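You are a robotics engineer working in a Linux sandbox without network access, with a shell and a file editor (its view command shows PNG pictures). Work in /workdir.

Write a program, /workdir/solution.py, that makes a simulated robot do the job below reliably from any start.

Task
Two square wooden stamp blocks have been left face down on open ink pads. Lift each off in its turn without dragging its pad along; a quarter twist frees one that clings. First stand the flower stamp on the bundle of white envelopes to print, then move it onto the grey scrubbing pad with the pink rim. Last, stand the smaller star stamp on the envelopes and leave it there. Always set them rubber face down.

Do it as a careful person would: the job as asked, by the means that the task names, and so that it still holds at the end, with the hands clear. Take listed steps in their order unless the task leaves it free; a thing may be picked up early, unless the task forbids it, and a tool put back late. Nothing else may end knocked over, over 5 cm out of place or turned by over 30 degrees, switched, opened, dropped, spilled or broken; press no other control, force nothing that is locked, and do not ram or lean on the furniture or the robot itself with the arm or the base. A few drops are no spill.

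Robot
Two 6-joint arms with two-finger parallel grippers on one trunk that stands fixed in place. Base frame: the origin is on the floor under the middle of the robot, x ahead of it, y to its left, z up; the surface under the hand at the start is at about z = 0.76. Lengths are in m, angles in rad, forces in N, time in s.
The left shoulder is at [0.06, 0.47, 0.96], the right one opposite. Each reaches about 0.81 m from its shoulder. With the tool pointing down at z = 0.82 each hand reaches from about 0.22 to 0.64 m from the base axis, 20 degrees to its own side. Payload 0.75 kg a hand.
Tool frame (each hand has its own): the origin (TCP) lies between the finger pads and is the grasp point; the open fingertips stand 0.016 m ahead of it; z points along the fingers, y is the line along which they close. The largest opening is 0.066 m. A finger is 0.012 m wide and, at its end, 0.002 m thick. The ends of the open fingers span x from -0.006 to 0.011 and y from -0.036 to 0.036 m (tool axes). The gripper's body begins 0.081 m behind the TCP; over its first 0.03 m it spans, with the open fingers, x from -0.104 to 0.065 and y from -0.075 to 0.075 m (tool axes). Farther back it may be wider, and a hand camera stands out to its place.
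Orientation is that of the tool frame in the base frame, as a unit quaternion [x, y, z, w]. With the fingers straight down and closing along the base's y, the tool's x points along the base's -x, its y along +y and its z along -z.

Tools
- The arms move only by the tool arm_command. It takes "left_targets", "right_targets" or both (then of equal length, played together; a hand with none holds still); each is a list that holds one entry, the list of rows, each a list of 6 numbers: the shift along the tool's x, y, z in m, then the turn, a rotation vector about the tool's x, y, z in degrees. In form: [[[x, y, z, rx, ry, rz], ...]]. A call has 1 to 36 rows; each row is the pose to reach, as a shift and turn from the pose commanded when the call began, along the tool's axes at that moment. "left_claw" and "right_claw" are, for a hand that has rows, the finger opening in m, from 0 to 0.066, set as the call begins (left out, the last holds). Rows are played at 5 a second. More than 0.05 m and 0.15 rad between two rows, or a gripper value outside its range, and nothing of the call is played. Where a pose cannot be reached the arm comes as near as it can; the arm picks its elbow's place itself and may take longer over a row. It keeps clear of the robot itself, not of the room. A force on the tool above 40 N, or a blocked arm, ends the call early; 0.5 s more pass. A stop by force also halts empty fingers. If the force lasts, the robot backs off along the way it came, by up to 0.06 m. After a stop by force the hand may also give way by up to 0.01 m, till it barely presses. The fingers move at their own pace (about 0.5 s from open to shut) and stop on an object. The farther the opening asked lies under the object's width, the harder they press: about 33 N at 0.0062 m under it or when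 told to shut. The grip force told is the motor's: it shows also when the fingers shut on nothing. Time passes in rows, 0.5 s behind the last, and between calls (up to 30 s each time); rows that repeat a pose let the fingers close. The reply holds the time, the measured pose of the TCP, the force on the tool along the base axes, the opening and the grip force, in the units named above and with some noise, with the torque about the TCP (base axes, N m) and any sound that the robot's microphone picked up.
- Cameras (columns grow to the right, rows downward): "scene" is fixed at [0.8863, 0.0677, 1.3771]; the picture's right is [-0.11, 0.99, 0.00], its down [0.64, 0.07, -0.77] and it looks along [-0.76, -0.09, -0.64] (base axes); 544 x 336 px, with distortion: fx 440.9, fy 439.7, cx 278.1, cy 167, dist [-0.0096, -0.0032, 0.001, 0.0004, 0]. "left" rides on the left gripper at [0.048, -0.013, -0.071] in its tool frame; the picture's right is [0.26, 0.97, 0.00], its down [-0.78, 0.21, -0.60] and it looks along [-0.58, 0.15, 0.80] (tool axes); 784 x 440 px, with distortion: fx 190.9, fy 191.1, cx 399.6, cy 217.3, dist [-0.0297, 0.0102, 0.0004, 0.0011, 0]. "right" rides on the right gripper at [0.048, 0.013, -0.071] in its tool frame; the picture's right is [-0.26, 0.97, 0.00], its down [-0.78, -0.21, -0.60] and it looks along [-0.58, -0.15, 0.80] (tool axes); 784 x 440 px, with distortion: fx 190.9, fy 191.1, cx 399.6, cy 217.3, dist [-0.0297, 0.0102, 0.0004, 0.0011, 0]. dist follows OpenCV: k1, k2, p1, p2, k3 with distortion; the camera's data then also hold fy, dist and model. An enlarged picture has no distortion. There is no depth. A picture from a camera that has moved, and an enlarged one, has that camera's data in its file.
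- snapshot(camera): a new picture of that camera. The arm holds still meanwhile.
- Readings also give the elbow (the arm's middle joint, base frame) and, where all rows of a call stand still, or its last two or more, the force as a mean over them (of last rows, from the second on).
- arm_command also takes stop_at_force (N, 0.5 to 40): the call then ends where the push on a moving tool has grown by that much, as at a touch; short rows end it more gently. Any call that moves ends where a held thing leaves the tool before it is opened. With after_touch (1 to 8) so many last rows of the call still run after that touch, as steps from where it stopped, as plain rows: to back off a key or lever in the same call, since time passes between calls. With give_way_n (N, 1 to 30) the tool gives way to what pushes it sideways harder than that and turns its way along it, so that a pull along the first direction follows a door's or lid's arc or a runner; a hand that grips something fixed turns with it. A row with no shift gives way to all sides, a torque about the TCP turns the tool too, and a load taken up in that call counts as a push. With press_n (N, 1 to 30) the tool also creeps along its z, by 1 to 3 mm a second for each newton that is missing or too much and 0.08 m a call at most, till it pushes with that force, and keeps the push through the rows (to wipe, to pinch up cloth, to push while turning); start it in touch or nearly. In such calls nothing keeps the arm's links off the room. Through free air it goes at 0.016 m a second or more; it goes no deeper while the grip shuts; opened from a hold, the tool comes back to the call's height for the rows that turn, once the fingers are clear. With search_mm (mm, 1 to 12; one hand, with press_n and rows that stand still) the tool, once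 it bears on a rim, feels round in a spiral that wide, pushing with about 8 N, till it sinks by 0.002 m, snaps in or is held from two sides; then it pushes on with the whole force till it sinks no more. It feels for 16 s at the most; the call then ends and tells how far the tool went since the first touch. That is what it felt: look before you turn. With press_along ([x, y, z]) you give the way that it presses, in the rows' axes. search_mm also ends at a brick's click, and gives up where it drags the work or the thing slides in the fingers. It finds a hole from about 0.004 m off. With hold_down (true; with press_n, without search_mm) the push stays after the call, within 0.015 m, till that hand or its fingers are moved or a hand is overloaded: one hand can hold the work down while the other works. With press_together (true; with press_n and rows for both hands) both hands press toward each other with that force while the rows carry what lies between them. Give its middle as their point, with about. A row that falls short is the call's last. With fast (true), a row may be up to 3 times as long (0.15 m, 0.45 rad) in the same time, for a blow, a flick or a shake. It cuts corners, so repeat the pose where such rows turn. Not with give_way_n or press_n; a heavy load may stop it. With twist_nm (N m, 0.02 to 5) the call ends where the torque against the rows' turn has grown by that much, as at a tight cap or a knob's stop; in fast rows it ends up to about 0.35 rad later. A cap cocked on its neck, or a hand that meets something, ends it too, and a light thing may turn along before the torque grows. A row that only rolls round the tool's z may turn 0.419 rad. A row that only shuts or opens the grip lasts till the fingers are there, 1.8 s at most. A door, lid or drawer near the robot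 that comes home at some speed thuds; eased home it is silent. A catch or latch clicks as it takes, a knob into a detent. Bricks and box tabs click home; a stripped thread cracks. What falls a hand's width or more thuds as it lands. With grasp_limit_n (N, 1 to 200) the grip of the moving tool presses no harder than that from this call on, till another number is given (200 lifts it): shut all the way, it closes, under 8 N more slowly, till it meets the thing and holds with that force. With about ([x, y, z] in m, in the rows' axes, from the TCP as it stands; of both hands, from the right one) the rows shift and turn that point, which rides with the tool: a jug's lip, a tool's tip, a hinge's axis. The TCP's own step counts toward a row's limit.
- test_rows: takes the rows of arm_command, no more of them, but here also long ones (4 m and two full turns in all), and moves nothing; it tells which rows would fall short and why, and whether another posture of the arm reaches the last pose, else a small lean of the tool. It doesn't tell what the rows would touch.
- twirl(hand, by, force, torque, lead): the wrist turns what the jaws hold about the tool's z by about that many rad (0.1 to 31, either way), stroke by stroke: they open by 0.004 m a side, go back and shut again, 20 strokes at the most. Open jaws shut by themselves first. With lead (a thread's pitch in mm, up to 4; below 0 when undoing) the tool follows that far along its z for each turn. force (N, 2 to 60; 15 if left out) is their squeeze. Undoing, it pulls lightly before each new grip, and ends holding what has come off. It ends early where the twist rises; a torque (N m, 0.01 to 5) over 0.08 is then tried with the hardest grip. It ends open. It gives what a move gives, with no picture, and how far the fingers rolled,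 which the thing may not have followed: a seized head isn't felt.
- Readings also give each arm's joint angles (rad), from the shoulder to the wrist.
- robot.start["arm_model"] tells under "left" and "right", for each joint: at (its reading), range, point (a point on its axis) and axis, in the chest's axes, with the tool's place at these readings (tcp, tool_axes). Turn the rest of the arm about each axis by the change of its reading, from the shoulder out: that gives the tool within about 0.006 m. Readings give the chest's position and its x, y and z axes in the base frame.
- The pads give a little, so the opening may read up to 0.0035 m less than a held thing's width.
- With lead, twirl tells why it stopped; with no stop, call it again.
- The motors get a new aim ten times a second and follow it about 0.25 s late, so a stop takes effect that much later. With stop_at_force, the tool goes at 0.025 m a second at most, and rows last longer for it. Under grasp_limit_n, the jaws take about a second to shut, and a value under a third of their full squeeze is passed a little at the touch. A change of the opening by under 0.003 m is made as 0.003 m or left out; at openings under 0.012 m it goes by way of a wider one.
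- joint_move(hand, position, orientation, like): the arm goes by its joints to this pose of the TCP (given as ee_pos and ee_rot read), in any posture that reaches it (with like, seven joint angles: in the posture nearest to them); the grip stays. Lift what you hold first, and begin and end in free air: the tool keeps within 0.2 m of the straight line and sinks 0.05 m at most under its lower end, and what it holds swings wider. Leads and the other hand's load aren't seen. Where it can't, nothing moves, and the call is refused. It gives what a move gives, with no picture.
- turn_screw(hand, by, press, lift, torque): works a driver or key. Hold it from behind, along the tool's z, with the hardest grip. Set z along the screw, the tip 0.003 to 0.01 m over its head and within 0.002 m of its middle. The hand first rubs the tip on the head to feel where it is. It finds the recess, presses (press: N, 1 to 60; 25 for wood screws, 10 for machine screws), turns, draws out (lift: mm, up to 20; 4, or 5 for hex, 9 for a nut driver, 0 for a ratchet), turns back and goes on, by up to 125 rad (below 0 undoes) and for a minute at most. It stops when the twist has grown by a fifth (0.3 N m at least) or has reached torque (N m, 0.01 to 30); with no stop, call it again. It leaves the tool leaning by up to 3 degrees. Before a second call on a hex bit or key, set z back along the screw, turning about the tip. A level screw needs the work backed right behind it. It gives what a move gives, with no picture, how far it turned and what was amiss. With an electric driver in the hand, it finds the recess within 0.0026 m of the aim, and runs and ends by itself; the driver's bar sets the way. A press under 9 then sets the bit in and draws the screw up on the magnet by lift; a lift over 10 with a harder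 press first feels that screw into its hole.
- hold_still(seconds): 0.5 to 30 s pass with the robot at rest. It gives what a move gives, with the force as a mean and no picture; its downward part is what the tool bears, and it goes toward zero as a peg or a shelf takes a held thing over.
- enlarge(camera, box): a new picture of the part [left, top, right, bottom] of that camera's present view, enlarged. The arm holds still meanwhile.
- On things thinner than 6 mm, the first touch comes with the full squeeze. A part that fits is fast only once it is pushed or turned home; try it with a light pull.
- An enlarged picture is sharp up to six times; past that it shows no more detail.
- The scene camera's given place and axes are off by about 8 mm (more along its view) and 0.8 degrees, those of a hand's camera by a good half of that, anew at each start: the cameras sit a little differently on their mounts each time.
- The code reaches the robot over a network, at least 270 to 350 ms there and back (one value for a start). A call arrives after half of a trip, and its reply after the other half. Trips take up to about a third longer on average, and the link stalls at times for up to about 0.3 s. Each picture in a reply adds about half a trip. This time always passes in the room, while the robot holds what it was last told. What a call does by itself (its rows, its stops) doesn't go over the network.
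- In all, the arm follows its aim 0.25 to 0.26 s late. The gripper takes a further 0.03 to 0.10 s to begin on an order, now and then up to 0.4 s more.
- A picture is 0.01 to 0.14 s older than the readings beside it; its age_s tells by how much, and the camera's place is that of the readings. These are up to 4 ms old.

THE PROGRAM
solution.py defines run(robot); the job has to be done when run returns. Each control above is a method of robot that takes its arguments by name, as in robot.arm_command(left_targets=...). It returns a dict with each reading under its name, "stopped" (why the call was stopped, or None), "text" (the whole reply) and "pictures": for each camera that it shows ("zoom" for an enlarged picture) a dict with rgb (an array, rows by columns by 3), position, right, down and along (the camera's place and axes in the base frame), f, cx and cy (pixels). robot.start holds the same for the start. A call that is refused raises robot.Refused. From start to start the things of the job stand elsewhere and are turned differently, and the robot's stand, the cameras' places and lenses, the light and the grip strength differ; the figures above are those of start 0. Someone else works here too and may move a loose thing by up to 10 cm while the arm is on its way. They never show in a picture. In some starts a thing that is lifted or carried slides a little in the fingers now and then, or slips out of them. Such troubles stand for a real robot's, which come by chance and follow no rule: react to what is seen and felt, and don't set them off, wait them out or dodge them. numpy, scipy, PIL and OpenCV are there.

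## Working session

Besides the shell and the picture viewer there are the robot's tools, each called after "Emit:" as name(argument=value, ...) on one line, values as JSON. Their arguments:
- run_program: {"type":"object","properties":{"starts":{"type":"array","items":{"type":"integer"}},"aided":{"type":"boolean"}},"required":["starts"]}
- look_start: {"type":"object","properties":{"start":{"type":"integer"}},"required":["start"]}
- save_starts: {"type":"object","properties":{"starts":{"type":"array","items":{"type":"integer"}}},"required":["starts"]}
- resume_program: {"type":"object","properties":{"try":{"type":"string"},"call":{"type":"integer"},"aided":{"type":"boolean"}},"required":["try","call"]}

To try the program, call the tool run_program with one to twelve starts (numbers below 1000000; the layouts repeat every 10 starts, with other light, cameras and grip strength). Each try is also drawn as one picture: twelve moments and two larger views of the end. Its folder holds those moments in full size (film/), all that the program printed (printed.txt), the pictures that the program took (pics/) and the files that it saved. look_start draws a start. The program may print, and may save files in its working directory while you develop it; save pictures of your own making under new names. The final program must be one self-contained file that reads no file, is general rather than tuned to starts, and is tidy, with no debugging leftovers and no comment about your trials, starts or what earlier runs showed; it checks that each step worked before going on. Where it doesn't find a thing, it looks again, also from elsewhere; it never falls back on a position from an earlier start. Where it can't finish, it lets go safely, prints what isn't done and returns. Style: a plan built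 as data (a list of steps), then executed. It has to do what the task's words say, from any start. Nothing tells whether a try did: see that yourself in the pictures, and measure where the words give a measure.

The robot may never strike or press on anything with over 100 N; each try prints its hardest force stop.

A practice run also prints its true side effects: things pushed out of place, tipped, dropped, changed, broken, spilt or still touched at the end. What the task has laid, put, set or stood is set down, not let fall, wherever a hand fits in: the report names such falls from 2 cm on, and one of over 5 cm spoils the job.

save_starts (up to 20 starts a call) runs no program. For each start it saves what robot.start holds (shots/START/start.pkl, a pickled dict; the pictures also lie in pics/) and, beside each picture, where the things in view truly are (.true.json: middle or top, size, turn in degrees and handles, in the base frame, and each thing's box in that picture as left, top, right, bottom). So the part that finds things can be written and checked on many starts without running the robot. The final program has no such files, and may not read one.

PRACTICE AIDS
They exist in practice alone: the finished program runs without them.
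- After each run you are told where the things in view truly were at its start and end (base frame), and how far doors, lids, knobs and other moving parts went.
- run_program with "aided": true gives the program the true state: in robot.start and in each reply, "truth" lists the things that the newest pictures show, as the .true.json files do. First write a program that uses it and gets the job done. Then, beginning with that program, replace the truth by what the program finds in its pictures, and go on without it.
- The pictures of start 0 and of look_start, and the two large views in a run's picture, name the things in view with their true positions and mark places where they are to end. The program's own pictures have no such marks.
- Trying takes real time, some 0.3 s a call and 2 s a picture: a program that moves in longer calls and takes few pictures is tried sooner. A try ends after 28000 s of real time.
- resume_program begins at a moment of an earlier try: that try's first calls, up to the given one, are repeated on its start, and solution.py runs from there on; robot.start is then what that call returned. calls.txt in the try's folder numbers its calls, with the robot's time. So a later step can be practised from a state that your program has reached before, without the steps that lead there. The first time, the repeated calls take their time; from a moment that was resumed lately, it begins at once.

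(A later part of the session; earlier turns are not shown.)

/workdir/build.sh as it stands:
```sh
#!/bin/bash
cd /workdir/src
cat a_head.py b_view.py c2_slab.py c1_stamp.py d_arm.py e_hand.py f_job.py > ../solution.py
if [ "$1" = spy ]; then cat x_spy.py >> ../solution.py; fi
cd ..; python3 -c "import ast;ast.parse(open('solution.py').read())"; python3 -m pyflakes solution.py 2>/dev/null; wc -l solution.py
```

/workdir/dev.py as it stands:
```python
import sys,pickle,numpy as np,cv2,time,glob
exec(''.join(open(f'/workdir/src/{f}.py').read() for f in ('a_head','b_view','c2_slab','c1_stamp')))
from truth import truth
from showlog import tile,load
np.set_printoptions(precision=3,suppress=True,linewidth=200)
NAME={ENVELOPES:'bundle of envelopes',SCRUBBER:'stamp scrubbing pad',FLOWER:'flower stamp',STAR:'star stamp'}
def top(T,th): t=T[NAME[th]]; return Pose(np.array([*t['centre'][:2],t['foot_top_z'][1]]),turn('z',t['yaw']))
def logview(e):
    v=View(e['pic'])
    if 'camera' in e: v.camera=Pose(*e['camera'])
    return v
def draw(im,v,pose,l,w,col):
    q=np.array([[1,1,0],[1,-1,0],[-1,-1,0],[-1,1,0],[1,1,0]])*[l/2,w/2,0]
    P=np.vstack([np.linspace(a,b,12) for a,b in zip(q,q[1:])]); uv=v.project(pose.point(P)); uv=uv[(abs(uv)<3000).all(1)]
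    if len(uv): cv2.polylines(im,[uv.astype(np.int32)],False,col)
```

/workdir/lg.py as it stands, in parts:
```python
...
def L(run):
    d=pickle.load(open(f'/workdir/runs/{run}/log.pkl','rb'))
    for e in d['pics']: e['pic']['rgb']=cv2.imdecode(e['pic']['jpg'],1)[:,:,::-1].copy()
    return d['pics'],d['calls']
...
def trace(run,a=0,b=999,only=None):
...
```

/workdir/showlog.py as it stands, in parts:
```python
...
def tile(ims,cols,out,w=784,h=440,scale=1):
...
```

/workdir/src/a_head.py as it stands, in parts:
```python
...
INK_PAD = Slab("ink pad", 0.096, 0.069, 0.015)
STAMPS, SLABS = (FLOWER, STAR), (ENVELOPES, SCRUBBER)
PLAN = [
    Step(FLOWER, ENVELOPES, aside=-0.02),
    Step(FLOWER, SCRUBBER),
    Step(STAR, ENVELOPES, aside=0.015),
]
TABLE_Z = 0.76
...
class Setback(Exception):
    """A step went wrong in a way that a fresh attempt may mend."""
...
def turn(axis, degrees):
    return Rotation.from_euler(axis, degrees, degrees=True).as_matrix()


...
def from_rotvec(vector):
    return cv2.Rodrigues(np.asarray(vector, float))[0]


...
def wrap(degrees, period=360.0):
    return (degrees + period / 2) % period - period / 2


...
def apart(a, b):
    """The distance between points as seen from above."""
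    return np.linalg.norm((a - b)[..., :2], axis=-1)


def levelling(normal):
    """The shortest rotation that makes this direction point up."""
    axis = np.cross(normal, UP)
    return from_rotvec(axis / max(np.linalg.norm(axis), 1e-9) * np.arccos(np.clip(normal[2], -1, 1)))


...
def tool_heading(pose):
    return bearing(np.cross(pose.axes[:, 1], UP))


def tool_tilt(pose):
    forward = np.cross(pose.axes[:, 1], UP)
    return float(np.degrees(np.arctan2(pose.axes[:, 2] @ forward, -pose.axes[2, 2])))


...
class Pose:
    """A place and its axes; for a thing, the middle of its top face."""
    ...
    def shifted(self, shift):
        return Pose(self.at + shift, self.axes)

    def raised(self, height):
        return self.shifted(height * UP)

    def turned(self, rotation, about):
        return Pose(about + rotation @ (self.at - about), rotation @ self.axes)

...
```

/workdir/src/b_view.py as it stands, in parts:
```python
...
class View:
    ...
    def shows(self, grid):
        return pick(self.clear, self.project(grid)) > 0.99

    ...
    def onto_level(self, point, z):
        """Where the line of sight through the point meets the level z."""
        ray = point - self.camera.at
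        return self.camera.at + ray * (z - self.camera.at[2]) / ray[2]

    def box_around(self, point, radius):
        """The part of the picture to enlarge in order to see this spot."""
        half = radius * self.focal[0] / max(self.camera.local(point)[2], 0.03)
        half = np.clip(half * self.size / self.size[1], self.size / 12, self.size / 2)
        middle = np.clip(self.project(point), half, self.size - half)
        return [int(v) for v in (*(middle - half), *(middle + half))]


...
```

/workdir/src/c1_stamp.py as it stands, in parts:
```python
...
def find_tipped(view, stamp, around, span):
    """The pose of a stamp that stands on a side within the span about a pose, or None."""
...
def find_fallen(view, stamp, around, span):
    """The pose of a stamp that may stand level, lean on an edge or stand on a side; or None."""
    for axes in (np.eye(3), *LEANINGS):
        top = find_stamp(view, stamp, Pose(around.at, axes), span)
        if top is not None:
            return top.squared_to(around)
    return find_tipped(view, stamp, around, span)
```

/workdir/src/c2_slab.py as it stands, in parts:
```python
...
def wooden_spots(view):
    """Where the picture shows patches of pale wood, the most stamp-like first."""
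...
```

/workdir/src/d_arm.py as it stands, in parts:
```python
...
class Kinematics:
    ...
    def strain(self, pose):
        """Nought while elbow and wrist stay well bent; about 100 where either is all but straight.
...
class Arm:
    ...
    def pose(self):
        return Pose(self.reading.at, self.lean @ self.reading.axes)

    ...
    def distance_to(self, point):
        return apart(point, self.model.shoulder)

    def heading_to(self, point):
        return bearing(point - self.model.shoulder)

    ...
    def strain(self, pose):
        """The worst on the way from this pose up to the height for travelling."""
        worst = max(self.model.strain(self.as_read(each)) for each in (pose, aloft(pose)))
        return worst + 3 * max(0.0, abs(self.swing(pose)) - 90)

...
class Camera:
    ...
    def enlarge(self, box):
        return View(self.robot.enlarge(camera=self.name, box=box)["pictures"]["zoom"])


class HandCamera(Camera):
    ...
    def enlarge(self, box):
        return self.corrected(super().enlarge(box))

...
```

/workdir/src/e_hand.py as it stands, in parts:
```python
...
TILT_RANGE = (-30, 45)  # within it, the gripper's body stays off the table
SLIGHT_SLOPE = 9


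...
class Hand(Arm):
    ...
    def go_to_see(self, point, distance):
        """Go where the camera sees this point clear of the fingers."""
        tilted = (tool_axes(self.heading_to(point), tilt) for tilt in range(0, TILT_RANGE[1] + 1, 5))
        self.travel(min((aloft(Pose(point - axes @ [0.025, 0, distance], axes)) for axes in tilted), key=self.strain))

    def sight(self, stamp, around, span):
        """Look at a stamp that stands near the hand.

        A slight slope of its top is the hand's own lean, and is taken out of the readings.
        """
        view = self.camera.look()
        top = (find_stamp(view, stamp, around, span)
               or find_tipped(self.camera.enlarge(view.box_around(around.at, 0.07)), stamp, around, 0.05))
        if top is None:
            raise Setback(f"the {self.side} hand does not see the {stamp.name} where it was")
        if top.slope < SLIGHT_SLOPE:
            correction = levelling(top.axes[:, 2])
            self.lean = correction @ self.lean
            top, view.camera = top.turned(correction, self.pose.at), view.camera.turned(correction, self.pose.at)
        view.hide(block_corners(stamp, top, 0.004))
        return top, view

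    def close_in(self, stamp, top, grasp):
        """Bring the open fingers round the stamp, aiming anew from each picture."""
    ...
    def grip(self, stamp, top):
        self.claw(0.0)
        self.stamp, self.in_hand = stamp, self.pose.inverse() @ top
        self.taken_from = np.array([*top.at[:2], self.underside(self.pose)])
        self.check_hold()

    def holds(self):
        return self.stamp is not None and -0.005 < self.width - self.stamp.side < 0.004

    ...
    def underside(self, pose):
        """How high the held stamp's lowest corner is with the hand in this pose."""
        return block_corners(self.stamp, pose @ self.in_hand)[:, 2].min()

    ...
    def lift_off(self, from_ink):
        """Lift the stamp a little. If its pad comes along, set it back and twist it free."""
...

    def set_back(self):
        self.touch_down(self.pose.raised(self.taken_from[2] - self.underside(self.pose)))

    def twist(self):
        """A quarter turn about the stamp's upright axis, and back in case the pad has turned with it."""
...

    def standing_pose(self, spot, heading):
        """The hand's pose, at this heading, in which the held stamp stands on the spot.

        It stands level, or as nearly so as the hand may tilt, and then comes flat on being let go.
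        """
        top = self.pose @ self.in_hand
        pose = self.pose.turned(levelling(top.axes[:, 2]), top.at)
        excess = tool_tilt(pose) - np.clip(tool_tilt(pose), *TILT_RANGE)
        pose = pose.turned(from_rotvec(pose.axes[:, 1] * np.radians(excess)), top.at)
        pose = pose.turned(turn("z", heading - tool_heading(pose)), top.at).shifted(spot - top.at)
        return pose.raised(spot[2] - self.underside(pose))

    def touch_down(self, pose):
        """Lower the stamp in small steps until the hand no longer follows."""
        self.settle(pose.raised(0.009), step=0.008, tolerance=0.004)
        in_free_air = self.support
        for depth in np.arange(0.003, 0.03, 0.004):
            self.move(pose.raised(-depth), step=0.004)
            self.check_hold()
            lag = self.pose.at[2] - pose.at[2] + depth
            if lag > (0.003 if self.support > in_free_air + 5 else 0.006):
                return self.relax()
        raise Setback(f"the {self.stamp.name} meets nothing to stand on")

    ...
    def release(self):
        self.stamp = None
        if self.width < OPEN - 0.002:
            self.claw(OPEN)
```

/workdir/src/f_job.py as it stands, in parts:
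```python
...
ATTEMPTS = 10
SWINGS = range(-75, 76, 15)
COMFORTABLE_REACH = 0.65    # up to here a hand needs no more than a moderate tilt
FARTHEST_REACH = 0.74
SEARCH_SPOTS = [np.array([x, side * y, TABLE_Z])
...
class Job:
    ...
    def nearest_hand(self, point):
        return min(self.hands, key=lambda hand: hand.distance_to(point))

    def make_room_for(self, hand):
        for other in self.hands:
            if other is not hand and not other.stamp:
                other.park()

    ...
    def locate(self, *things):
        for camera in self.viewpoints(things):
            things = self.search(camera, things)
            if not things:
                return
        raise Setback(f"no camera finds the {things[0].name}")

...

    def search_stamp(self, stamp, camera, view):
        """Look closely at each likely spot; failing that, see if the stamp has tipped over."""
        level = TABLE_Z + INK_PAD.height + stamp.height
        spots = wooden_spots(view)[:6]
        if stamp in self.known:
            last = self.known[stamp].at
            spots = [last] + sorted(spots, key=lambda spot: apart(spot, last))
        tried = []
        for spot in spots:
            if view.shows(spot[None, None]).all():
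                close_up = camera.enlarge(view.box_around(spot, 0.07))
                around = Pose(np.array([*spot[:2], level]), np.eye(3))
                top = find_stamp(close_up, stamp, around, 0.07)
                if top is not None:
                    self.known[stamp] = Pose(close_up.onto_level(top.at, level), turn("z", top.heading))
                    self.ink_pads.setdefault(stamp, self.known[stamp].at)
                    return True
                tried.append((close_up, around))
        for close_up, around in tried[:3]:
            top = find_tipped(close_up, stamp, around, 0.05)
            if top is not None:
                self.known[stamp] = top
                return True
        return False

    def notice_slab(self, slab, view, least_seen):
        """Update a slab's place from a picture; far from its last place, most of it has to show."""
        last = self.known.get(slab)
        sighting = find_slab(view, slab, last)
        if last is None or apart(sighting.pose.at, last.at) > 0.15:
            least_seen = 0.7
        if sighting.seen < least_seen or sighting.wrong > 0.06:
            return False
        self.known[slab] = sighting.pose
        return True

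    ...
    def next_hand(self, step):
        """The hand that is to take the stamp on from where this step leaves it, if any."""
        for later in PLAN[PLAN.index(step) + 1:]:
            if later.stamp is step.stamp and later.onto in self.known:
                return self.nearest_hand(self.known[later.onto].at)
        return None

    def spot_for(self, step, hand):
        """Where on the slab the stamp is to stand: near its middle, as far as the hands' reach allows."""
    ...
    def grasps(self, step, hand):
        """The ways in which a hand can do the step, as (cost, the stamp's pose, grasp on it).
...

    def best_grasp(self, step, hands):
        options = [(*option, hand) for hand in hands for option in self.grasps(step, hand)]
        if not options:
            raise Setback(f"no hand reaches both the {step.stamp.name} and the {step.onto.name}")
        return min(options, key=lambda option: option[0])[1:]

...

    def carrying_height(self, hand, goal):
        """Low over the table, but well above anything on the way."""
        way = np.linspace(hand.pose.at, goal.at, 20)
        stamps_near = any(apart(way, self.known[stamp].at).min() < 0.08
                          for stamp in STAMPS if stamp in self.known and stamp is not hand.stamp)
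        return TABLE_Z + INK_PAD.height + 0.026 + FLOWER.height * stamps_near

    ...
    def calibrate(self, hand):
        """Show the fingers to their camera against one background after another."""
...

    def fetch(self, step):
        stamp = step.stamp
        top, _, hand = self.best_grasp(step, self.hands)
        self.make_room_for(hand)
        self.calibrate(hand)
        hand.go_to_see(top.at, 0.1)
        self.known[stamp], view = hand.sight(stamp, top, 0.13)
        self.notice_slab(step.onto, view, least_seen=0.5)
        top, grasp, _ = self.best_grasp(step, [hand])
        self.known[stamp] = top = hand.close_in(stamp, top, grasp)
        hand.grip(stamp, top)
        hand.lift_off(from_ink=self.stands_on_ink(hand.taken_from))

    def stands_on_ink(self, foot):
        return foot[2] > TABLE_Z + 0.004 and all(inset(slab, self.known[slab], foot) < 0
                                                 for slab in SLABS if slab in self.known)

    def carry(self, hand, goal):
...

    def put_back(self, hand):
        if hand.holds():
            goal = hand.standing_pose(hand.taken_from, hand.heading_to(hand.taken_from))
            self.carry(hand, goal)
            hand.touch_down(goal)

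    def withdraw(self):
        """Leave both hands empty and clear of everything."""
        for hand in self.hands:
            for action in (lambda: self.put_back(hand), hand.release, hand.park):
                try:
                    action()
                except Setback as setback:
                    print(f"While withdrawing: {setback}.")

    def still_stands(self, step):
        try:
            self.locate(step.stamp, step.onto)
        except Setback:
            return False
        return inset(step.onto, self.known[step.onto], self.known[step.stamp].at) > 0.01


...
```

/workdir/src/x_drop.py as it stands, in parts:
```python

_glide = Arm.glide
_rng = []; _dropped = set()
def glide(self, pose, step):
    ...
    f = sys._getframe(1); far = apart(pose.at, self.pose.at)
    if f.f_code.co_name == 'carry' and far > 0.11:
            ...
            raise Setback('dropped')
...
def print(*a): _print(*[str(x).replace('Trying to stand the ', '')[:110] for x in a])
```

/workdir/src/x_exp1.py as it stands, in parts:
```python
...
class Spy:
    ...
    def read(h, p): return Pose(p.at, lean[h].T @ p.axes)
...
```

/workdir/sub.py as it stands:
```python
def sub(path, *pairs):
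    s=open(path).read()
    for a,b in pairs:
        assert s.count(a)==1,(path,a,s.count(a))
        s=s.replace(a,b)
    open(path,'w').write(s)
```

```bash
cd /workdir && python3 - <<'EOF'
from sub import sub
def cut(path, start, end, new):
    s=open(path).read(); a=s.index(start); b=s.index(end,a); open(path,'w').write(s[:a]+new+s[b:])
sub('src/e_hand.py',
("or find_tipped(self.camera.enlarge(","or find_fallen(self.camera.enlarge("),
("SLIGHT_SLOPE = 9\n","SWINGS = range(-75, 76, 15)\nSLIGHT_SLOPE = 9\n"))
cut('src/e_hand.py','    def standing_pose(','    def touch_down(','''    def standing_pose(self, spot, wished_swing=0.0):
        """The hand's pose in which the held stamp stands on the spot.

        It stands level, or as nearly so as the hand may tilt, and then comes flat on being let go.
        """
        top = self.pose @ self.in_hand
        level = self.pose.turned(levelling(top.axes[:, 2]), top.at)
        excess = tool_tilt(level) - np.clip(tool_tilt(level), *TILT_RANGE)
        level = level.turned(from_rotvec(level.axes[:, 1] * np.radians(excess)), top.at)
        level = level.shifted([*(spot - top.at)[:2], spot[2] - self.underside(level)])

        def cost(pose):
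            swing = self.swing(pose)
            return self.strain(pose) + 0.3 * abs(swing - wished_swing) + 0.06 * abs(swing - self.swing(self.pose))

        return min((level.turned(turn("z", self.heading_to(spot) + swing - tool_heading(level)), spot)
                    for swing in (wished_swing, *SWINGS)), key=cost)

''')
F='src/f_job.py'
sub(F,('SWINGS = range(-75, 76, 15)\n',''))
cut(F,'    def search_stamp(','    def notice_slab(','''    def search_stamp(self, stamp, camera, view):
        """Look closely at each likely spot for the stamp standing level; failing that, for it fallen."""
        level = TABLE_Z + INK_PAD.height + stamp.height
        spots = wooden_spots(view)[:6]
        if stamp in self.known:
            last = self.known[stamp].at
            spots = [last] + sorted(spots, key=lambda spot: apart(spot, last))
        spots = [np.array([*spot[:2], level]) for spot in spots if view.shows(spot[None, None]).all()]
        others = [self.known[other].at for other in STAMPS if other is not stamp and other in self.known]
        for finder, span, count in ((find_stamp, 0.07, 7), (find_fallen, 0.05, 2)):
            for spot in spots[:count]:
                close_up = camera.enlarge(view.box_around(spot, 0.07))
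                top = finder(close_up, stamp, Pose(spot, np.eye(3)), span)
                if top is None:
                    continue
                at = close_up.onto_level(top.at, level)
                if top.slope < 60 or all(apart(at, other) > 0.05 for other in others):
                    self.known[stamp] = Pose(at, top.axes if top.slope > 15 else turn("z", top.heading))
                    self.ink_pads.setdefault(stamp, at)
                    return True
        return False

''')
cut(F,'    def best_grasp(','    def carrying_height(','''    def least_cost(self, step, hand):
        return min((cost for cost, _, _ in self.grasps(step, hand)), default=np.inf)

    def relay_for(self, step):
        """The earlier step to do again if the stamp has ended up badly placed for the hand that needs it."""
        earlier = next((each for each in PLAN[:PLAN.index(step)] if each.stamp is step.stamp), None)
        direct = min(self.least_cost(step, hand) for hand in self.hands)
        if earlier is None or direct < 50:
            return None
        self.locate(earlier.onto)
        top, taker = self.known[step.stamp], self.next_hand(earlier)
        gain = taker.distance_to(top.at) - taker.distance_to(self.spot_for(earlier, taker))
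        easier = min(self.least_cost(earlier, hand) for hand in self.hands) < direct - 20
        return earlier if easier and (gain > 0.02 or top.slope >= SLIGHT_SLOPE) else None

    def standing_pose(self, step, hand):
        """How the hand is to set the stamp down; if it can, with a side square to the next hand."""
        spot, follower = self.spot_for(step, hand), self.next_hand(step) or hand
        return hand.standing_pose(spot, wrap(follower.heading_to(spot) - hand.heading_to(spot), 90))

''')
cut(F,'    def fetch(','    def stands_on_ink(','''    def approach(self, step):
        """Bring the hand that suits the step best over the stamp; what it sees there may call for the other."""
        stamp, hand = step.stamp, None
        for _ in range(3):
            near = self.nearest_hand(self.known[stamp].at)
            best = min(self.hands, key=lambda each: (self.least_cost(step, each) - 20 * (each is hand), each is not near))
            if best is hand:
                break
            hand = best
            self.make_room_for(hand)
            self.calibrate(hand)
            hand.go_to_see(self.known[stamp].at, 0.1)
            self.known[stamp], view = hand.sight(stamp, self.known[stamp], 0.13)
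            self.notice_slab(step.onto, view, least_seen=0.5)
        return hand

    def fetch(self, step):
        hand = self.approach(step)
        options = list(self.grasps(step, hand))
        if not options:
            raise Setback(f"no hand reaches both the {step.stamp.name} and the {step.onto.name}")
        _, top, grasp = min(options, key=lambda option: option[0])
        self.known[step.stamp] = top = hand.close_in(step.stamp, top, grasp)
        hand.grip(step.stamp, top)
        hand.lift_off(from_ink=self.stands_on_ink(hand.taken_from))

''')
cut(F,'    def put_back(','    def still_stands(','''    def put_back(self, hand):
        if hand.holds():
            goal = hand.standing_pose(hand.taken_from)
            self.carry(hand, goal)
            hand.touch_down(goal)
            hand.release()

    def withdraw(self):
        """Leave both hands empty and clear; a stamp that can't be put back is set down where it is."""
        for hand in self.hands:
            for action in (lambda: self.put_back(hand), hand.set_back, hand.release, hand.park):
                try:
                    action()
                except Setback as setback:
                    print(f"While withdrawing: {setback}.")

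''')
sub('src/e_hand.py',('''    def set_back(self):
        self.touch_down(self.pose.raised(self.taken_from[2] - self.underside(self.pose)))
''','''    def set_back(self):
        if self.holds():
            self.touch_down(self.pose.raised(self.taken_from[2] - self.underside(self.pose)))
'''))
EOF
./build.sh spy; cat src/x_drop.py >> solution.py; awk 'length>120{print FILENAME": "FNR}' src/[a-f]*.py
```

```text
1382 solution.py
src/f_job.py: 190
```

Emit:
run_program(starts=[30,33,35,31,36,37], aided=true)

```text
start 30: the program ran to its end; ended at 2105 s after 907 calls; force stops 0; side effects: stamp star tipped; star stamp was let fall 3 cm into its place; picture: runs/015_start30/film.png
truly, at the start (base frame, m): flower stamp middle [0.47, 0.17, 0.787], turned -90.0 degrees; bundle of envelopes middle [0.307, 0.049, 0.767], turned 69.0 degrees; stamp scrubbing pad middle [0.402, -0.149, 0.767], turned 3.0 degrees; star stamp middle [0.48, 0.04, 0.787], turned -90.0 degrees; blue ink pad middle [0.47, 0.17, 0.768], turned -90.0 degrees; red ink pad middle [0.48, 0.04, 0.768], turned -90.0 degrees; blending tool for blue ink middle [0.603, 0.194, 0.773], turned -84.0 degrees; white card with a blue corner middle [0.589, 0.276, 0.761], its own corners [[0.52, 0.331, 0.76], [0.519, 0.223, 0.76], [0.659, 0.222, 0.76], [0.659, 0.33, 0.76]], 100% lying open; blue foam pad middle [0.642, 0.199, 0.779], turned -84.0 degrees; ink roller middle [0.567, -0.17, 0.767], turned -90.0 degrees
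truly, at the end (base frame, m): 
truly, parts that move: embosser lever turns from 0 (shut) to 33 (open) degrees: -0 at the start, -0 to -0 on the way, -0 at the end; heat tool switch turns from -12 (shut) to 12 (open) degrees: -12 at the start, -12 to -12 on the way, -12 at the end; embosser die slides from 0 (shut) to 8 (open) mm: -0 at the start, -0 to -0 on the way, -0 at the end; rubber roller turns from 0 (shut) to 360 (open) degrees: 1.8 at the start, 1.8 to 1.8 on the way, 1.8 at the end
DROP flow [0.437 0.119 0.779] -113.0 23
flower stamp on the envelopes: dropped.
DROP flow [ 0.374 -0.099  0.783] -123.0 25
flower stamp on the scrubbing pad: dropped.
DROP star [0.382 0.046 0.813] -91.0 1
star stamp on the envelopes: dropped.
star stamp on the envelopes: no camera finds the star stamp.
star stamp on the envelopes: no camera finds the star stamp.
star stamp on the envelopes: no camera finds the star stamp.
star stamp on the envelopes: no camera finds the star stamp.
star stamp on the envelopes: no camera finds the star stamp.
star stamp on the envelopes: no camera finds the star stamp.
star stamp on the envelopes: no camera finds the star stamp.
star stamp on the envelopes: no camera finds the star stamp.
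star stamp on the envelopes: no camera finds the star stamp.
Not done: stand the star stamp on the envelopes.

start 33: the program ran to its end; ended at 389 s after 206 calls; force stops 0; side effects: stamp flower tipped; picture: runs/015_start33/film.png
truly, at the start (base frame, m): flower stamp middle [0.47, 0.07, 0.787], turned -90.0 degrees; bundle of envelopes middle [0.281, 0.014, 0.767], turned -106.0 degrees; stamp scrubbing pad middle [0.362, -0.19, 0.767], turned -160.0 degrees; star stamp middle [0.48, -0.06, 0.787], turned -90.0 degrees; blue ink pad middle [0.47, 0.07, 0.768], turned -90.0 degrees; red ink pad middle [0.48, -0.06, 0.768], turned -90.0 degrees; ink roller middle [0.567, -0.27, 0.767], turned -90.0 degrees; blending tool for blue ink middle [0.603, 0.094, 0.773], turned -84.0 degrees; white card with a blue corner middle [0.589, 0.176, 0.761], its own corners [[0.52, 0.231, 0.76], [0.519, 0.123, 0.76], [0.659, 0.122, 0.76], [0.659, 0.23, 0.76]], 100% lying open; blue foam pad middle [0.642, 0.099, 0.779], turned -84.0 degrees; rubber roller middle [0.635, -0.27, 0.776], turned to 1.8 degrees (shut 0.0, open 360.0); craft heat tool middle [0.596, -0.385, 0.785], turned -90.0 degrees; heat tool switch middle [0.655, -0.386, 0.815], turned to -12.0 degrees (shut -12.0, open 12.0)
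truly, at the end (base frame, m): flower stamp middle [0.337, -0.091, 0.783], turned -17.0 degrees; bundle of envelopes middle [0.281, 0.013, 0.767], turned -106.0 degrees; stamp scrubbing pad middle [0.362, -0.19, 0.767], turned -160.0 degrees; star stamp middle [0.48, -0.06, 0.787], turned -90.0 degrees; ink roller middle [0.567, -0.27, 0.767], turned -90.0 degrees; craft heat tool middle [0.596, -0.385, 0.785], turned -90.0 degrees; embosser lever middle [0.567, -0.59, 0.875], turned to -0.0 degrees (shut 0.0, open 33.0); heat tool switch middle [0.655, -0.386, 0.815], turned to -12.0 degrees (shut -12.0, open 12.0); blue ink pad middle [0.475, 0.07, 0.768], turned -89.0 degrees; red ink pad middle [0.48, -0.06, 0.768], turned -90.0 degrees; rubber roller middle [0.635, -0.27, 0.776], turned to 1.8 degrees (shut 0.0, open 360.0); white card with a blue corner middle [0.589, 0.176, 0.761], its own corners [[0.52, 0.231, 0.76], [0.519, 0.123, 0.76], [0.659, 0.122, 0.76], [0.659, 0.23, 0.76]], 100% lying open; blank white card middle [0.575, 0.525, 0.761], its own corners [[0.503, 0.575, 0.76], [0.508, 0.467, 0.76], [0.648, 0.475, 0.76], [0.642, 0.582, 0.76]], 100% lying open
truly, parts that move: rubber roller turns from 0 (shut) to 360 (open) degrees: 1.8 at the start, 1.8 to 1.8 on the way, 1.8 at the end; heat tool switch turns from -12 (shut) to 12 (open) degrees: -12 at the start, -12 to -12 on the way, -12 at the end; embosser lever turns from 0 (shut) to 33 (open) degrees: -0 at the start, -0 to -0 on the way, -0 at the end
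DROP flow [0.433 0.067 0.781] -62.0 21
flower stamp on the envelopes: dropped.
DROP flow [ 0.337 -0.091  0.783] -17.0 90
flower stamp on the scrubbing pad: dropped.
flower stamp on the scrubbing pad: the right hand does not see the flower stamp where it was.
flower stamp on the scrubbing pad: the right hand does not see the flower stamp where it was.
flower stamp on the scrubbing pad: the right hand does not see the flower stamp where it was.
flower stamp on the scrubbing pad: the right hand does not see the flower stamp where it was.
flower stamp on the scrubbing pad: the right hand does not see the flower stamp where it was.
flower stamp on the scrubbing pad: the right hand does not see the flower stamp where it was.
flower stamp on the scrubbing pad: the right hand does not see the flower stamp where it was.
flower stamp on the scrubbing pad: the right hand does not see the flower stamp where it was.
flower stamp on the scrubbing pad: the right hand does not see the flower stamp where it was.
Not done: stand the flower stamp on the scrubbing pad.
Not done: stand the star stamp on the envelopes.

start 35: the program ran to its end; ended at 258 s after 177 calls; force stops 0; side effects: none; picture: runs/015_start35/film.png
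truly, at the start (base frame, m): flower stamp middle [0.47, 0.17, 0.787], turned -90.0 degrees; bundle of envelopes middle [0.336, 0.165, 0.767], turned -98.0 degrees; stamp scrubbing pad middle [0.402, -0.107, 0.767], turned -128.0 degrees; star stamp middle [0.48, 0.04, 0.787], turned -90.0 degrees; red ink pad middle [0.48, 0.04, 0.768], turned -90.0 degrees; ink roller middle [0.567, -0.17, 0.767], turned -90.0 degrees; blue ink pad middle [0.47, 0.17, 0.768], turned -90.0 degrees; rubber roller middle [0.635, -0.17, 0.776], turned to 1.8 degrees (shut 0.0, open 360.0); craft heat tool middle [0.596, -0.285, 0.785], turned -90.0 degrees; heat tool switch middle [0.655, -0.286, 0.815], turned to -12.0 degrees (shut -12.0, open 12.0); blending tool for blue ink middle [0.603, 0.194, 0.773], turned -84.0 degrees; white card with a blue corner middle [0.589, 0.276, 0.761], its own corners [[0.52, 0.331, 0.76], [0.519, 0.223, 0.76], [0.659, 0.222, 0.76], [0.659, 0.33, 0.76]], 100% lying open; blue foam pad middle [0.642, 0.199, 0.779], turned -84.0 degrees
truly, at the end (base frame, m): flower stamp middle [0.405, -0.106, 0.786], turned -131.0 degrees; bundle of envelopes middle [0.336, 0.164, 0.767], turned -98.0 degrees; stamp scrubbing pad middle [0.402, -0.107, 0.767], turned -128.0 degrees; star stamp middle [0.333, 0.178, 0.786], turned -131.0 degrees; embosser lever middle [0.567, -0.49, 0.875], turned to -0.0 degrees (shut 0.0, open 33.0); blue ink pad middle [0.48, 0.171, 0.768], turned -87.0 degrees; white card with a blue corner middle [0.589, 0.276, 0.761], its own corners [[0.52, 0.331, 0.76], [0.519, 0.223, 0.76], [0.659, 0.222, 0.76], [0.659, 0.33, 0.76]], 100% lying open; craft heat tool middle [0.596, -0.285, 0.785], turned -90.0 degrees; ink roller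 middle [0.567, -0.17, 0.767], turned -90.0 degrees; heat tool switch middle [0.655, -0.286, 0.815], turned to -12.0 degrees (shut -12.0, open 12.0); seal embosser middle [0.587, -0.49, 0.803], turned -90.0 degrees; embosser die middle [0.61, -0.49, 0.783], slid to -0.0 (shut 0.0, open 0.008); blending tool for blue ink middle [0.603, 0.194, 0.773], turned -84.0 degrees; red ink pad middle [0.485, 0.035, 0.768], turned -90.0 degrees; blue foam pad middle [0.642, 0.199, 0.779], turned -84.0 degrees; rubber roller middle [0.635, -0.17, 0.776], turned to 1.8 degrees (shut 0.0, open 360.0)
truly, parts that move: rubber roller turns from 0 (shut) to 360 (open) degrees: 1.8 at the start, 1.8 to 1.8 on the way, 1.8 at the end; heat tool switch turns from -12 (shut) to 12 (open) degrees: -12 at the start, -12 to -12 on the way, -12 at the end; embosser lever turns from 0 (shut) to 33 (open) degrees: -0 at the start, -0 to -0 on the way, -0 at the end; embosser die slides from 0 (shut) to 8 (open) mm: -0 at the start, -0 to -0 on the way, -0 at the end
DROP flow [0.432 0.151 0.775] -87.0 10
flower stamp on the envelopes: dropped.
flower stamp on the scrubbing pad: the right arm was stopped: stopped in row 3 (right hand): the held thing le
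DROP flow [0.337 0.069 0.786] -109.0 0
flower stamp on the scrubbing pad: dropped.
DROP star [0.435 0.081 0.775] -97.0 10
star stamp on the envelopes: dropped.
Done: both stamps stand where they should.

start 31: the program ran to its end; ended at 278 s after 166 calls; force stops 0; side effects: none; picture: runs/015_start31/film.png
truly, at the start (base frame, m): flower stamp middle [0.47, 0.17, 0.787], turned -90.0 degrees; bundle of envelopes middle [0.311, 0.123, 0.767], turned 71.0 degrees; stamp scrubbing pad middle [0.328, -0.147, 0.767], turned -142.0 degrees; star stamp middle [0.48, 0.04, 0.787], turned -90.0 degrees; blue ink pad middle [0.47, 0.17, 0.768], turned -90.0 degrees; white card with a blue corner middle [0.589, 0.277, 0.761], its own corners [[0.52, 0.331, 0.76], [0.519, 0.223, 0.76], [0.659, 0.222, 0.76], [0.659, 0.33, 0.76]], 100% lying open; blending tool for blue ink middle [0.603, 0.194, 0.773], turned -84.0 degrees; blue foam pad middle [0.642, 0.199, 0.779], turned -84.0 degrees; red ink pad middle [0.48, 0.04, 0.768], turned -90.0 degrees; blue ink pad lid middle [0.684, 0.451, 0.767], turned -64.0 degrees; ink roller middle [0.567, -0.17, 0.767], turned -90.0 degrees
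truly, at the end (base frame, m): flower stamp middle [0.328, -0.149, 0.786], turned -132.0 degrees; bundle of envelopes middle [0.314, 0.119, 0.767], turned 71.0 degrees; stamp scrubbing pad middle [0.329, -0.148, 0.767], turned -142.0 degrees; star stamp middle [0.305, 0.137, 0.786], turned -96.0 degrees; embosser lever middle [0.568, -0.49, 0.875], turned to -0.0 degrees (shut 0.0, open 33.0); blue ink pad middle [0.47, 0.172, 0.768], turned -90.0 degrees; white card with a blue corner middle [0.589, 0.277, 0.761], its own corners [[0.52, 0.331, 0.76], [0.519, 0.223, 0.76], [0.659, 0.222, 0.76], [0.659, 0.33, 0.76]], 100% lying open; craft heat tool middle [0.596, -0.285, 0.785], turned -90.0 degrees; ink roller middle [0.567, -0.17, 0.767], turned -90.0 degrees; heat tool switch middle [0.655, -0.286, 0.815], turned to -12.0 degrees (shut -12.0, open 12.0); blending tool for blue ink middle [0.603, 0.194, 0.773], turned -84.0 degrees; seal embosser middle [0.587, -0.49, 0.803], turned -90.0 degrees; embosser die middle [0.61, -0.49, 0.783], slid to -0.0 (shut 0.0, open 0.008); red ink pad middle [0.48, 0.039, 0.768], turned -90.0 degrees; blue foam pad middle [0.642, 0.199, 0.779], turned -84.0 degrees; rubber roller middle [0.635, -0.17, 0.776], turned to 1.8 degrees (shut 0.0, open 360.0)
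truly, parts that move: embosser lever turns from 0 (shut) to 33 (open) degrees: -0 at the start, -0 to -0 on the way, -0 at the end; heat tool switch turns from -12 (shut) to 12 (open) degrees: -12 at the start, -12 to -12 on the way, -12 at the end; rubber roller turns from 0 (shut) to 360 (open) degrees: 1.8 at the start, 1.8 to 1.8 on the way, 1.8 at the end; embosser die slides from 0 (shut) to 8 (open) mm: -0 at the start, -0 to -0 on the way, -0 at the end
DROP flow [0.411 0.157 0.777] -95.0 14
flower stamp on the envelopes: dropped.
DROP flow [ 0.309 -0.092  0.781] -133.0 25
flower stamp on the scrubbing pad: dropped.
DROP star [0.405 0.1   0.779] -95.0 90
star stamp on the envelopes: dropped.
Done: both stamps stand where they should.

start 36: the program ran to its end; ended at 304 s after 179 calls; force stops 0; side effects: none; picture: runs/015_start36/film.png
truly, at the start (base frame, m): flower stamp middle [0.47, 0.17, 0.787], turned -90.0 degrees; bundle of envelopes middle [0.31, 0.113, 0.767], turned -79.0 degrees; stamp scrubbing pad middle [0.386, -0.189, 0.767], turned 34.0 degrees; star stamp middle [0.48, 0.04, 0.787], turned -90.0 degrees; red ink pad middle [0.48, 0.04, 0.768], turned -90.0 degrees; ink roller middle [0.567, -0.17, 0.767], turned -90.0 degrees; blue ink pad middle [0.47, 0.17, 0.768], turned -90.0 degrees; rubber roller middle [0.635, -0.17, 0.776], turned to 1.8 degrees (shut 0.0, open 360.0); craft heat tool middle [0.596, -0.285, 0.785], turned -90.0 degrees; heat tool switch middle [0.655, -0.286, 0.815], turned to -12.0 degrees (shut -12.0, open 12.0)
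truly, at the end (base frame, m): flower stamp middle [0.387, -0.19, 0.786], turned -48.0 degrees; bundle of envelopes middle [0.312, 0.111, 0.767], turned -79.0 degrees; stamp scrubbing pad middle [0.385, -0.189, 0.767], turned 33.0 degrees; star stamp middle [0.301, 0.129, 0.786], turned 175.0 degrees; embosser lever middle [0.567, -0.49, 0.875], turned to -0.0 degrees (shut 0.0, open 33.0); blue ink pad middle [0.47, 0.171, 0.768], turned -90.0 degrees; craft heat tool middle [0.596, -0.285, 0.785], turned -90.0 degrees; ink roller middle [0.567, -0.17, 0.767], turned -90.0 degrees; white card with a blue corner middle [0.589, 0.276, 0.761], its own corners [[0.52, 0.331, 0.76], [0.519, 0.223, 0.76], [0.659, 0.222, 0.76], [0.659, 0.33, 0.76]], 100% lying open; heat tool switch middle [0.655, -0.286, 0.815], turned to -12.0 degrees (shut -12.0, open 12.0); seal embosser middle [0.587, -0.49, 0.803], turned -90.0 degrees; embosser die middle [0.61, -0.49, 0.783], slid to -0.0 (shut 0.0, open 0.008); blending tool for blue ink middle [0.603, 0.194, 0.773], turned -84.0 degrees; red ink pad middle [0.484, 0.043, 0.768], turned -92.0 degrees; blue foam pad middle [0.642, 0.199, 0.779], turned -84.0 degrees; rubber roller middle [0.635, -0.17, 0.776], turned to 1.8 degrees (shut 0.0, open 360.0)
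truly, parts that move: rubber roller turns from 0 (shut) to 360 (open) degrees: 1.8 at the start, 1.8 to 1.8 on the way, 1.8 at the end; heat tool switch turns from -12 (shut) to 12 (open) degrees: -12 at the start, -12 to -12 on the way, -12 at the end; embosser lever turns from 0 (shut) to 33 (open) degrees: -0 at the start, -0 to -0 on the way, -0 at the end; embosser die slides from 0 (shut) to 8 (open) mm: -0 at the start, -0 to -0 on the way, -0 at the end
DROP flow [0.379 0.109 0.782] -82.0 39
flower stamp on the envelopes: dropped.
DROP flow [ 0.368 -0.143  0.785] -121.0 31
flower stamp on the scrubbing pad: dropped.
DROP star [0.431 0.093 0.779] -133.0 90
star stamp on the envelopes: dropped.
Done: both stamps stand where they should.

start 37: the program ran to its end; ended at 393 s after 222 calls; force stops 0; side effects: none; picture: runs/015_start37/film.png
truly, at the start (base frame, m): flower stamp middle [0.47, 0.17, 0.787], turned -90.0 degrees; bundle of envelopes middle [0.345, 0.175, 0.767], turned -84.0 degrees; stamp scrubbing pad middle [0.384, -0.184, 0.767], turned 107.0 degrees; star stamp middle [0.48, 0.04, 0.787], turned -90.0 degrees; blue ink pad middle [0.47, 0.17, 0.768], turned -90.0 degrees; red ink pad middle [0.48, 0.04, 0.768], turned -90.0 degrees; ink roller middle [0.567, -0.17, 0.767], turned -90.0 degrees; blending tool for blue ink middle [0.603, 0.194, 0.773], turned -84.0 degrees; white card with a blue corner middle [0.589, 0.277, 0.761], its own corners [[0.52, 0.331, 0.76], [0.519, 0.223, 0.76], [0.659, 0.222, 0.76], [0.659, 0.33, 0.76]], 100% lying open; blue foam pad middle [0.642, 0.199, 0.779], turned -84.0 degrees
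truly, at the end (base frame, m): flower stamp middle [0.384, -0.181, 0.786], turned -141.0 degrees; bundle of envelopes middle [0.345, 0.174, 0.767], turned -85.0 degrees; stamp scrubbing pad middle [0.385, -0.182, 0.767], turned 107.0 degrees; star stamp middle [0.346, 0.188, 0.786], turned -43.0 degrees; embosser lever middle [0.568, -0.49, 0.875], turned to -0.0 degrees (shut 0.0, open 33.0); blue ink pad middle [0.481, 0.172, 0.768], turned -89.0 degrees; white card with a blue corner middle [0.589, 0.277, 0.761], its own corners [[0.52, 0.331, 0.76], [0.519, 0.223, 0.76], [0.659, 0.222, 0.76], [0.659, 0.33, 0.76]], 100% lying open; craft heat tool middle [0.596, -0.285, 0.785], turned -90.0 degrees; ink roller middle [0.567, -0.17, 0.767], turned -90.0 degrees; heat tool switch middle [0.655, -0.286, 0.815], turned to -12.0 degrees (shut -12.0, open 12.0); seal embosser middle [0.587, -0.49, 0.803], turned -90.0 degrees; embosser die middle [0.61, -0.49, 0.783], slid to -0.0 (shut 0.0, open 0.008); blending tool for blue ink middle [0.603, 0.194, 0.773], turned -84.0 degrees; red ink pad middle [0.476, 0.04, 0.768], turned -90.0 degrees; blue foam pad middle [0.642, 0.199, 0.779], turned -84.0 degrees; rubber roller middle [0.635, -0.17, 0.776], turned to 1.8 degrees (shut 0.0, open 360.0)
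truly, parts that move: embosser lever turns from 0 (shut) to 33 (open) degrees: -0 at the start, -0 to -0 on the way, -0 at the end; heat tool switch turns from -12 (shut) to 12 (open) degrees: -12 at the start, -12 to -12 on the way, -12 at the end; rubber roller turns from 0 (shut) to 360 (open) degrees: 1.8 at the start, 1.8 to 1.8 on the way, 1.8 at the end; embosser die slides from 0 (shut) to 8 (open) mm: -0 at the start, -0 to -0 on the way, -0 at the end
DROP flow [0.439 0.15  0.78 ] -89.0 27
flower stamp on the envelopes: dropped.
flower stamp on the envelopes: the left hand does not come to rest at the flower stamp.
DROP flow [ 0.373 -0.14   0.786] -115.0 0
flower stamp on the scrubbing pad: dropped.
DROP star [0.388 0.122 0.786] -90.0 0
star stamp on the envelopes: dropped.
Done: both stamps stand where they should.
```

```bash
cd /workdir && python3 - <<'EOF'
from lg import *
P,C=L('015_start30')
k=[i for i,c in enumerate(C) if 'glide/claw' in c['tag']][-1]
trace('015_start30',k-3,k+3)
a=[i for i,e in enumerate(P) if e['call']>k and e['zoom']][:2]
ims=[P[i]['pic']['rgb'] for i in a]
P,C=L('015_start33')
k=[i for i,c in enumerate(C) if 'glide/claw' in c['tag']][-1]
trace('015_start33',k-1,k+24)
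idx=[i for i,e in enumerate(P) if e['call']>k and ('sight' in e['tag'])][:4]
print(a,[(i,P[i]['tag'][-30:]) for i in idx])
tile(ims+[P[i]['pic']['rgb'] for i in idx],2,'/workdir/view/t.png',784,440)
EOF
```

```text
131 deliver/carry/lift_to/rise_to/glide/glide l [477,43,826] w37 miss[-1,1,-1]  S[476,40,813] -90/1 
132 deliver/carry/glide l [384,48,826] w37 miss[-1,1,-1]  S[382,46,813] -91/1 
133 deliver/carry/glide/claw l [383,48,826] w66  
134 deliver/carry/glide/claw l [382,48,827] w0  
135 recover/release/claw l [382,48,827] w66  
136 recover/rise_to/glide/glide l [382,49,870] w66 miss[-1,1,1]  
137 locate/search pic67 scene  
75 deliver/carry/glide/claw r [327,-123,825] w66  F[337,-91,783] -17/90 
76 deliver/carry/glide/claw r [327,-124,825] w0  
77 recover/release/claw r [327,-124,826] w66  
78 recover/rise_to/glide/glide r [327,-125,871] w66 miss[0,-1,1]  
79 locate/search pic37 scene  
80 locate/search/search_stamp/enlarge pic38 scene zoom  
81 locate/search/search_stamp/enlarge pic39 scene zoom  
82 locate/search/search_stamp/enlarge pic40 scene zoom  
83 locate/search/search_stamp/enlarge pic41 scene zoom  
84 relay_for/locate/search pic42 scene  
85 etch/approach/go_to_see/travel/glide/glide r [378,-71,898] w66 miss[-1,-2,-1]  
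86 fetch/approach/sight pic43 right  
87 fetch/approach/sight/enlarge/enlarge pic44 right zoom  
88 fetch/close_in/travel/glide/glide r [338,-82,869] w66 miss[-1,-1,-1]  
89 fetch/close_in/settle r [337,-81,828] w66 miss[-2,0,0]  
90 fetch/close_in/settle r [341,-82,827] w66 miss[0,-1,-1]  
91 fetch/close_in/home_on/sight pic45 right  
92 tch/close_in/home_on/sight/enlarge/enlarge pic46 right zoom  
93 recover/rise_to/glide/glide r [342,-83,873] w66 miss[1,-1,3]  
94 locate/search pic47 scene  
95 locate/search/search_stamp/enlarge pic48 scene zoom  
96 locate/search/search_stamp/enlarge pic49 scene zoom  
97 locate/search/search_stamp/enlarge pic50 scene zoom  
98 locate/search/search_stamp/enlarge pic51 scene zoom  
99 relay_for/locate/search pic52 scene  
100 etch/approach/go_to_see/travel/glide/glide r [378,-70,899] w66 miss[0,-1,0]  
[68, 69] [(43, 'fetch/approach/sight'), (44, 'approach/sight/enlarge/enlarge'), (45, 'fetch/close_in/home_on/sight'), (46, '/home_on/sight/enlarge/enlarge')]
```

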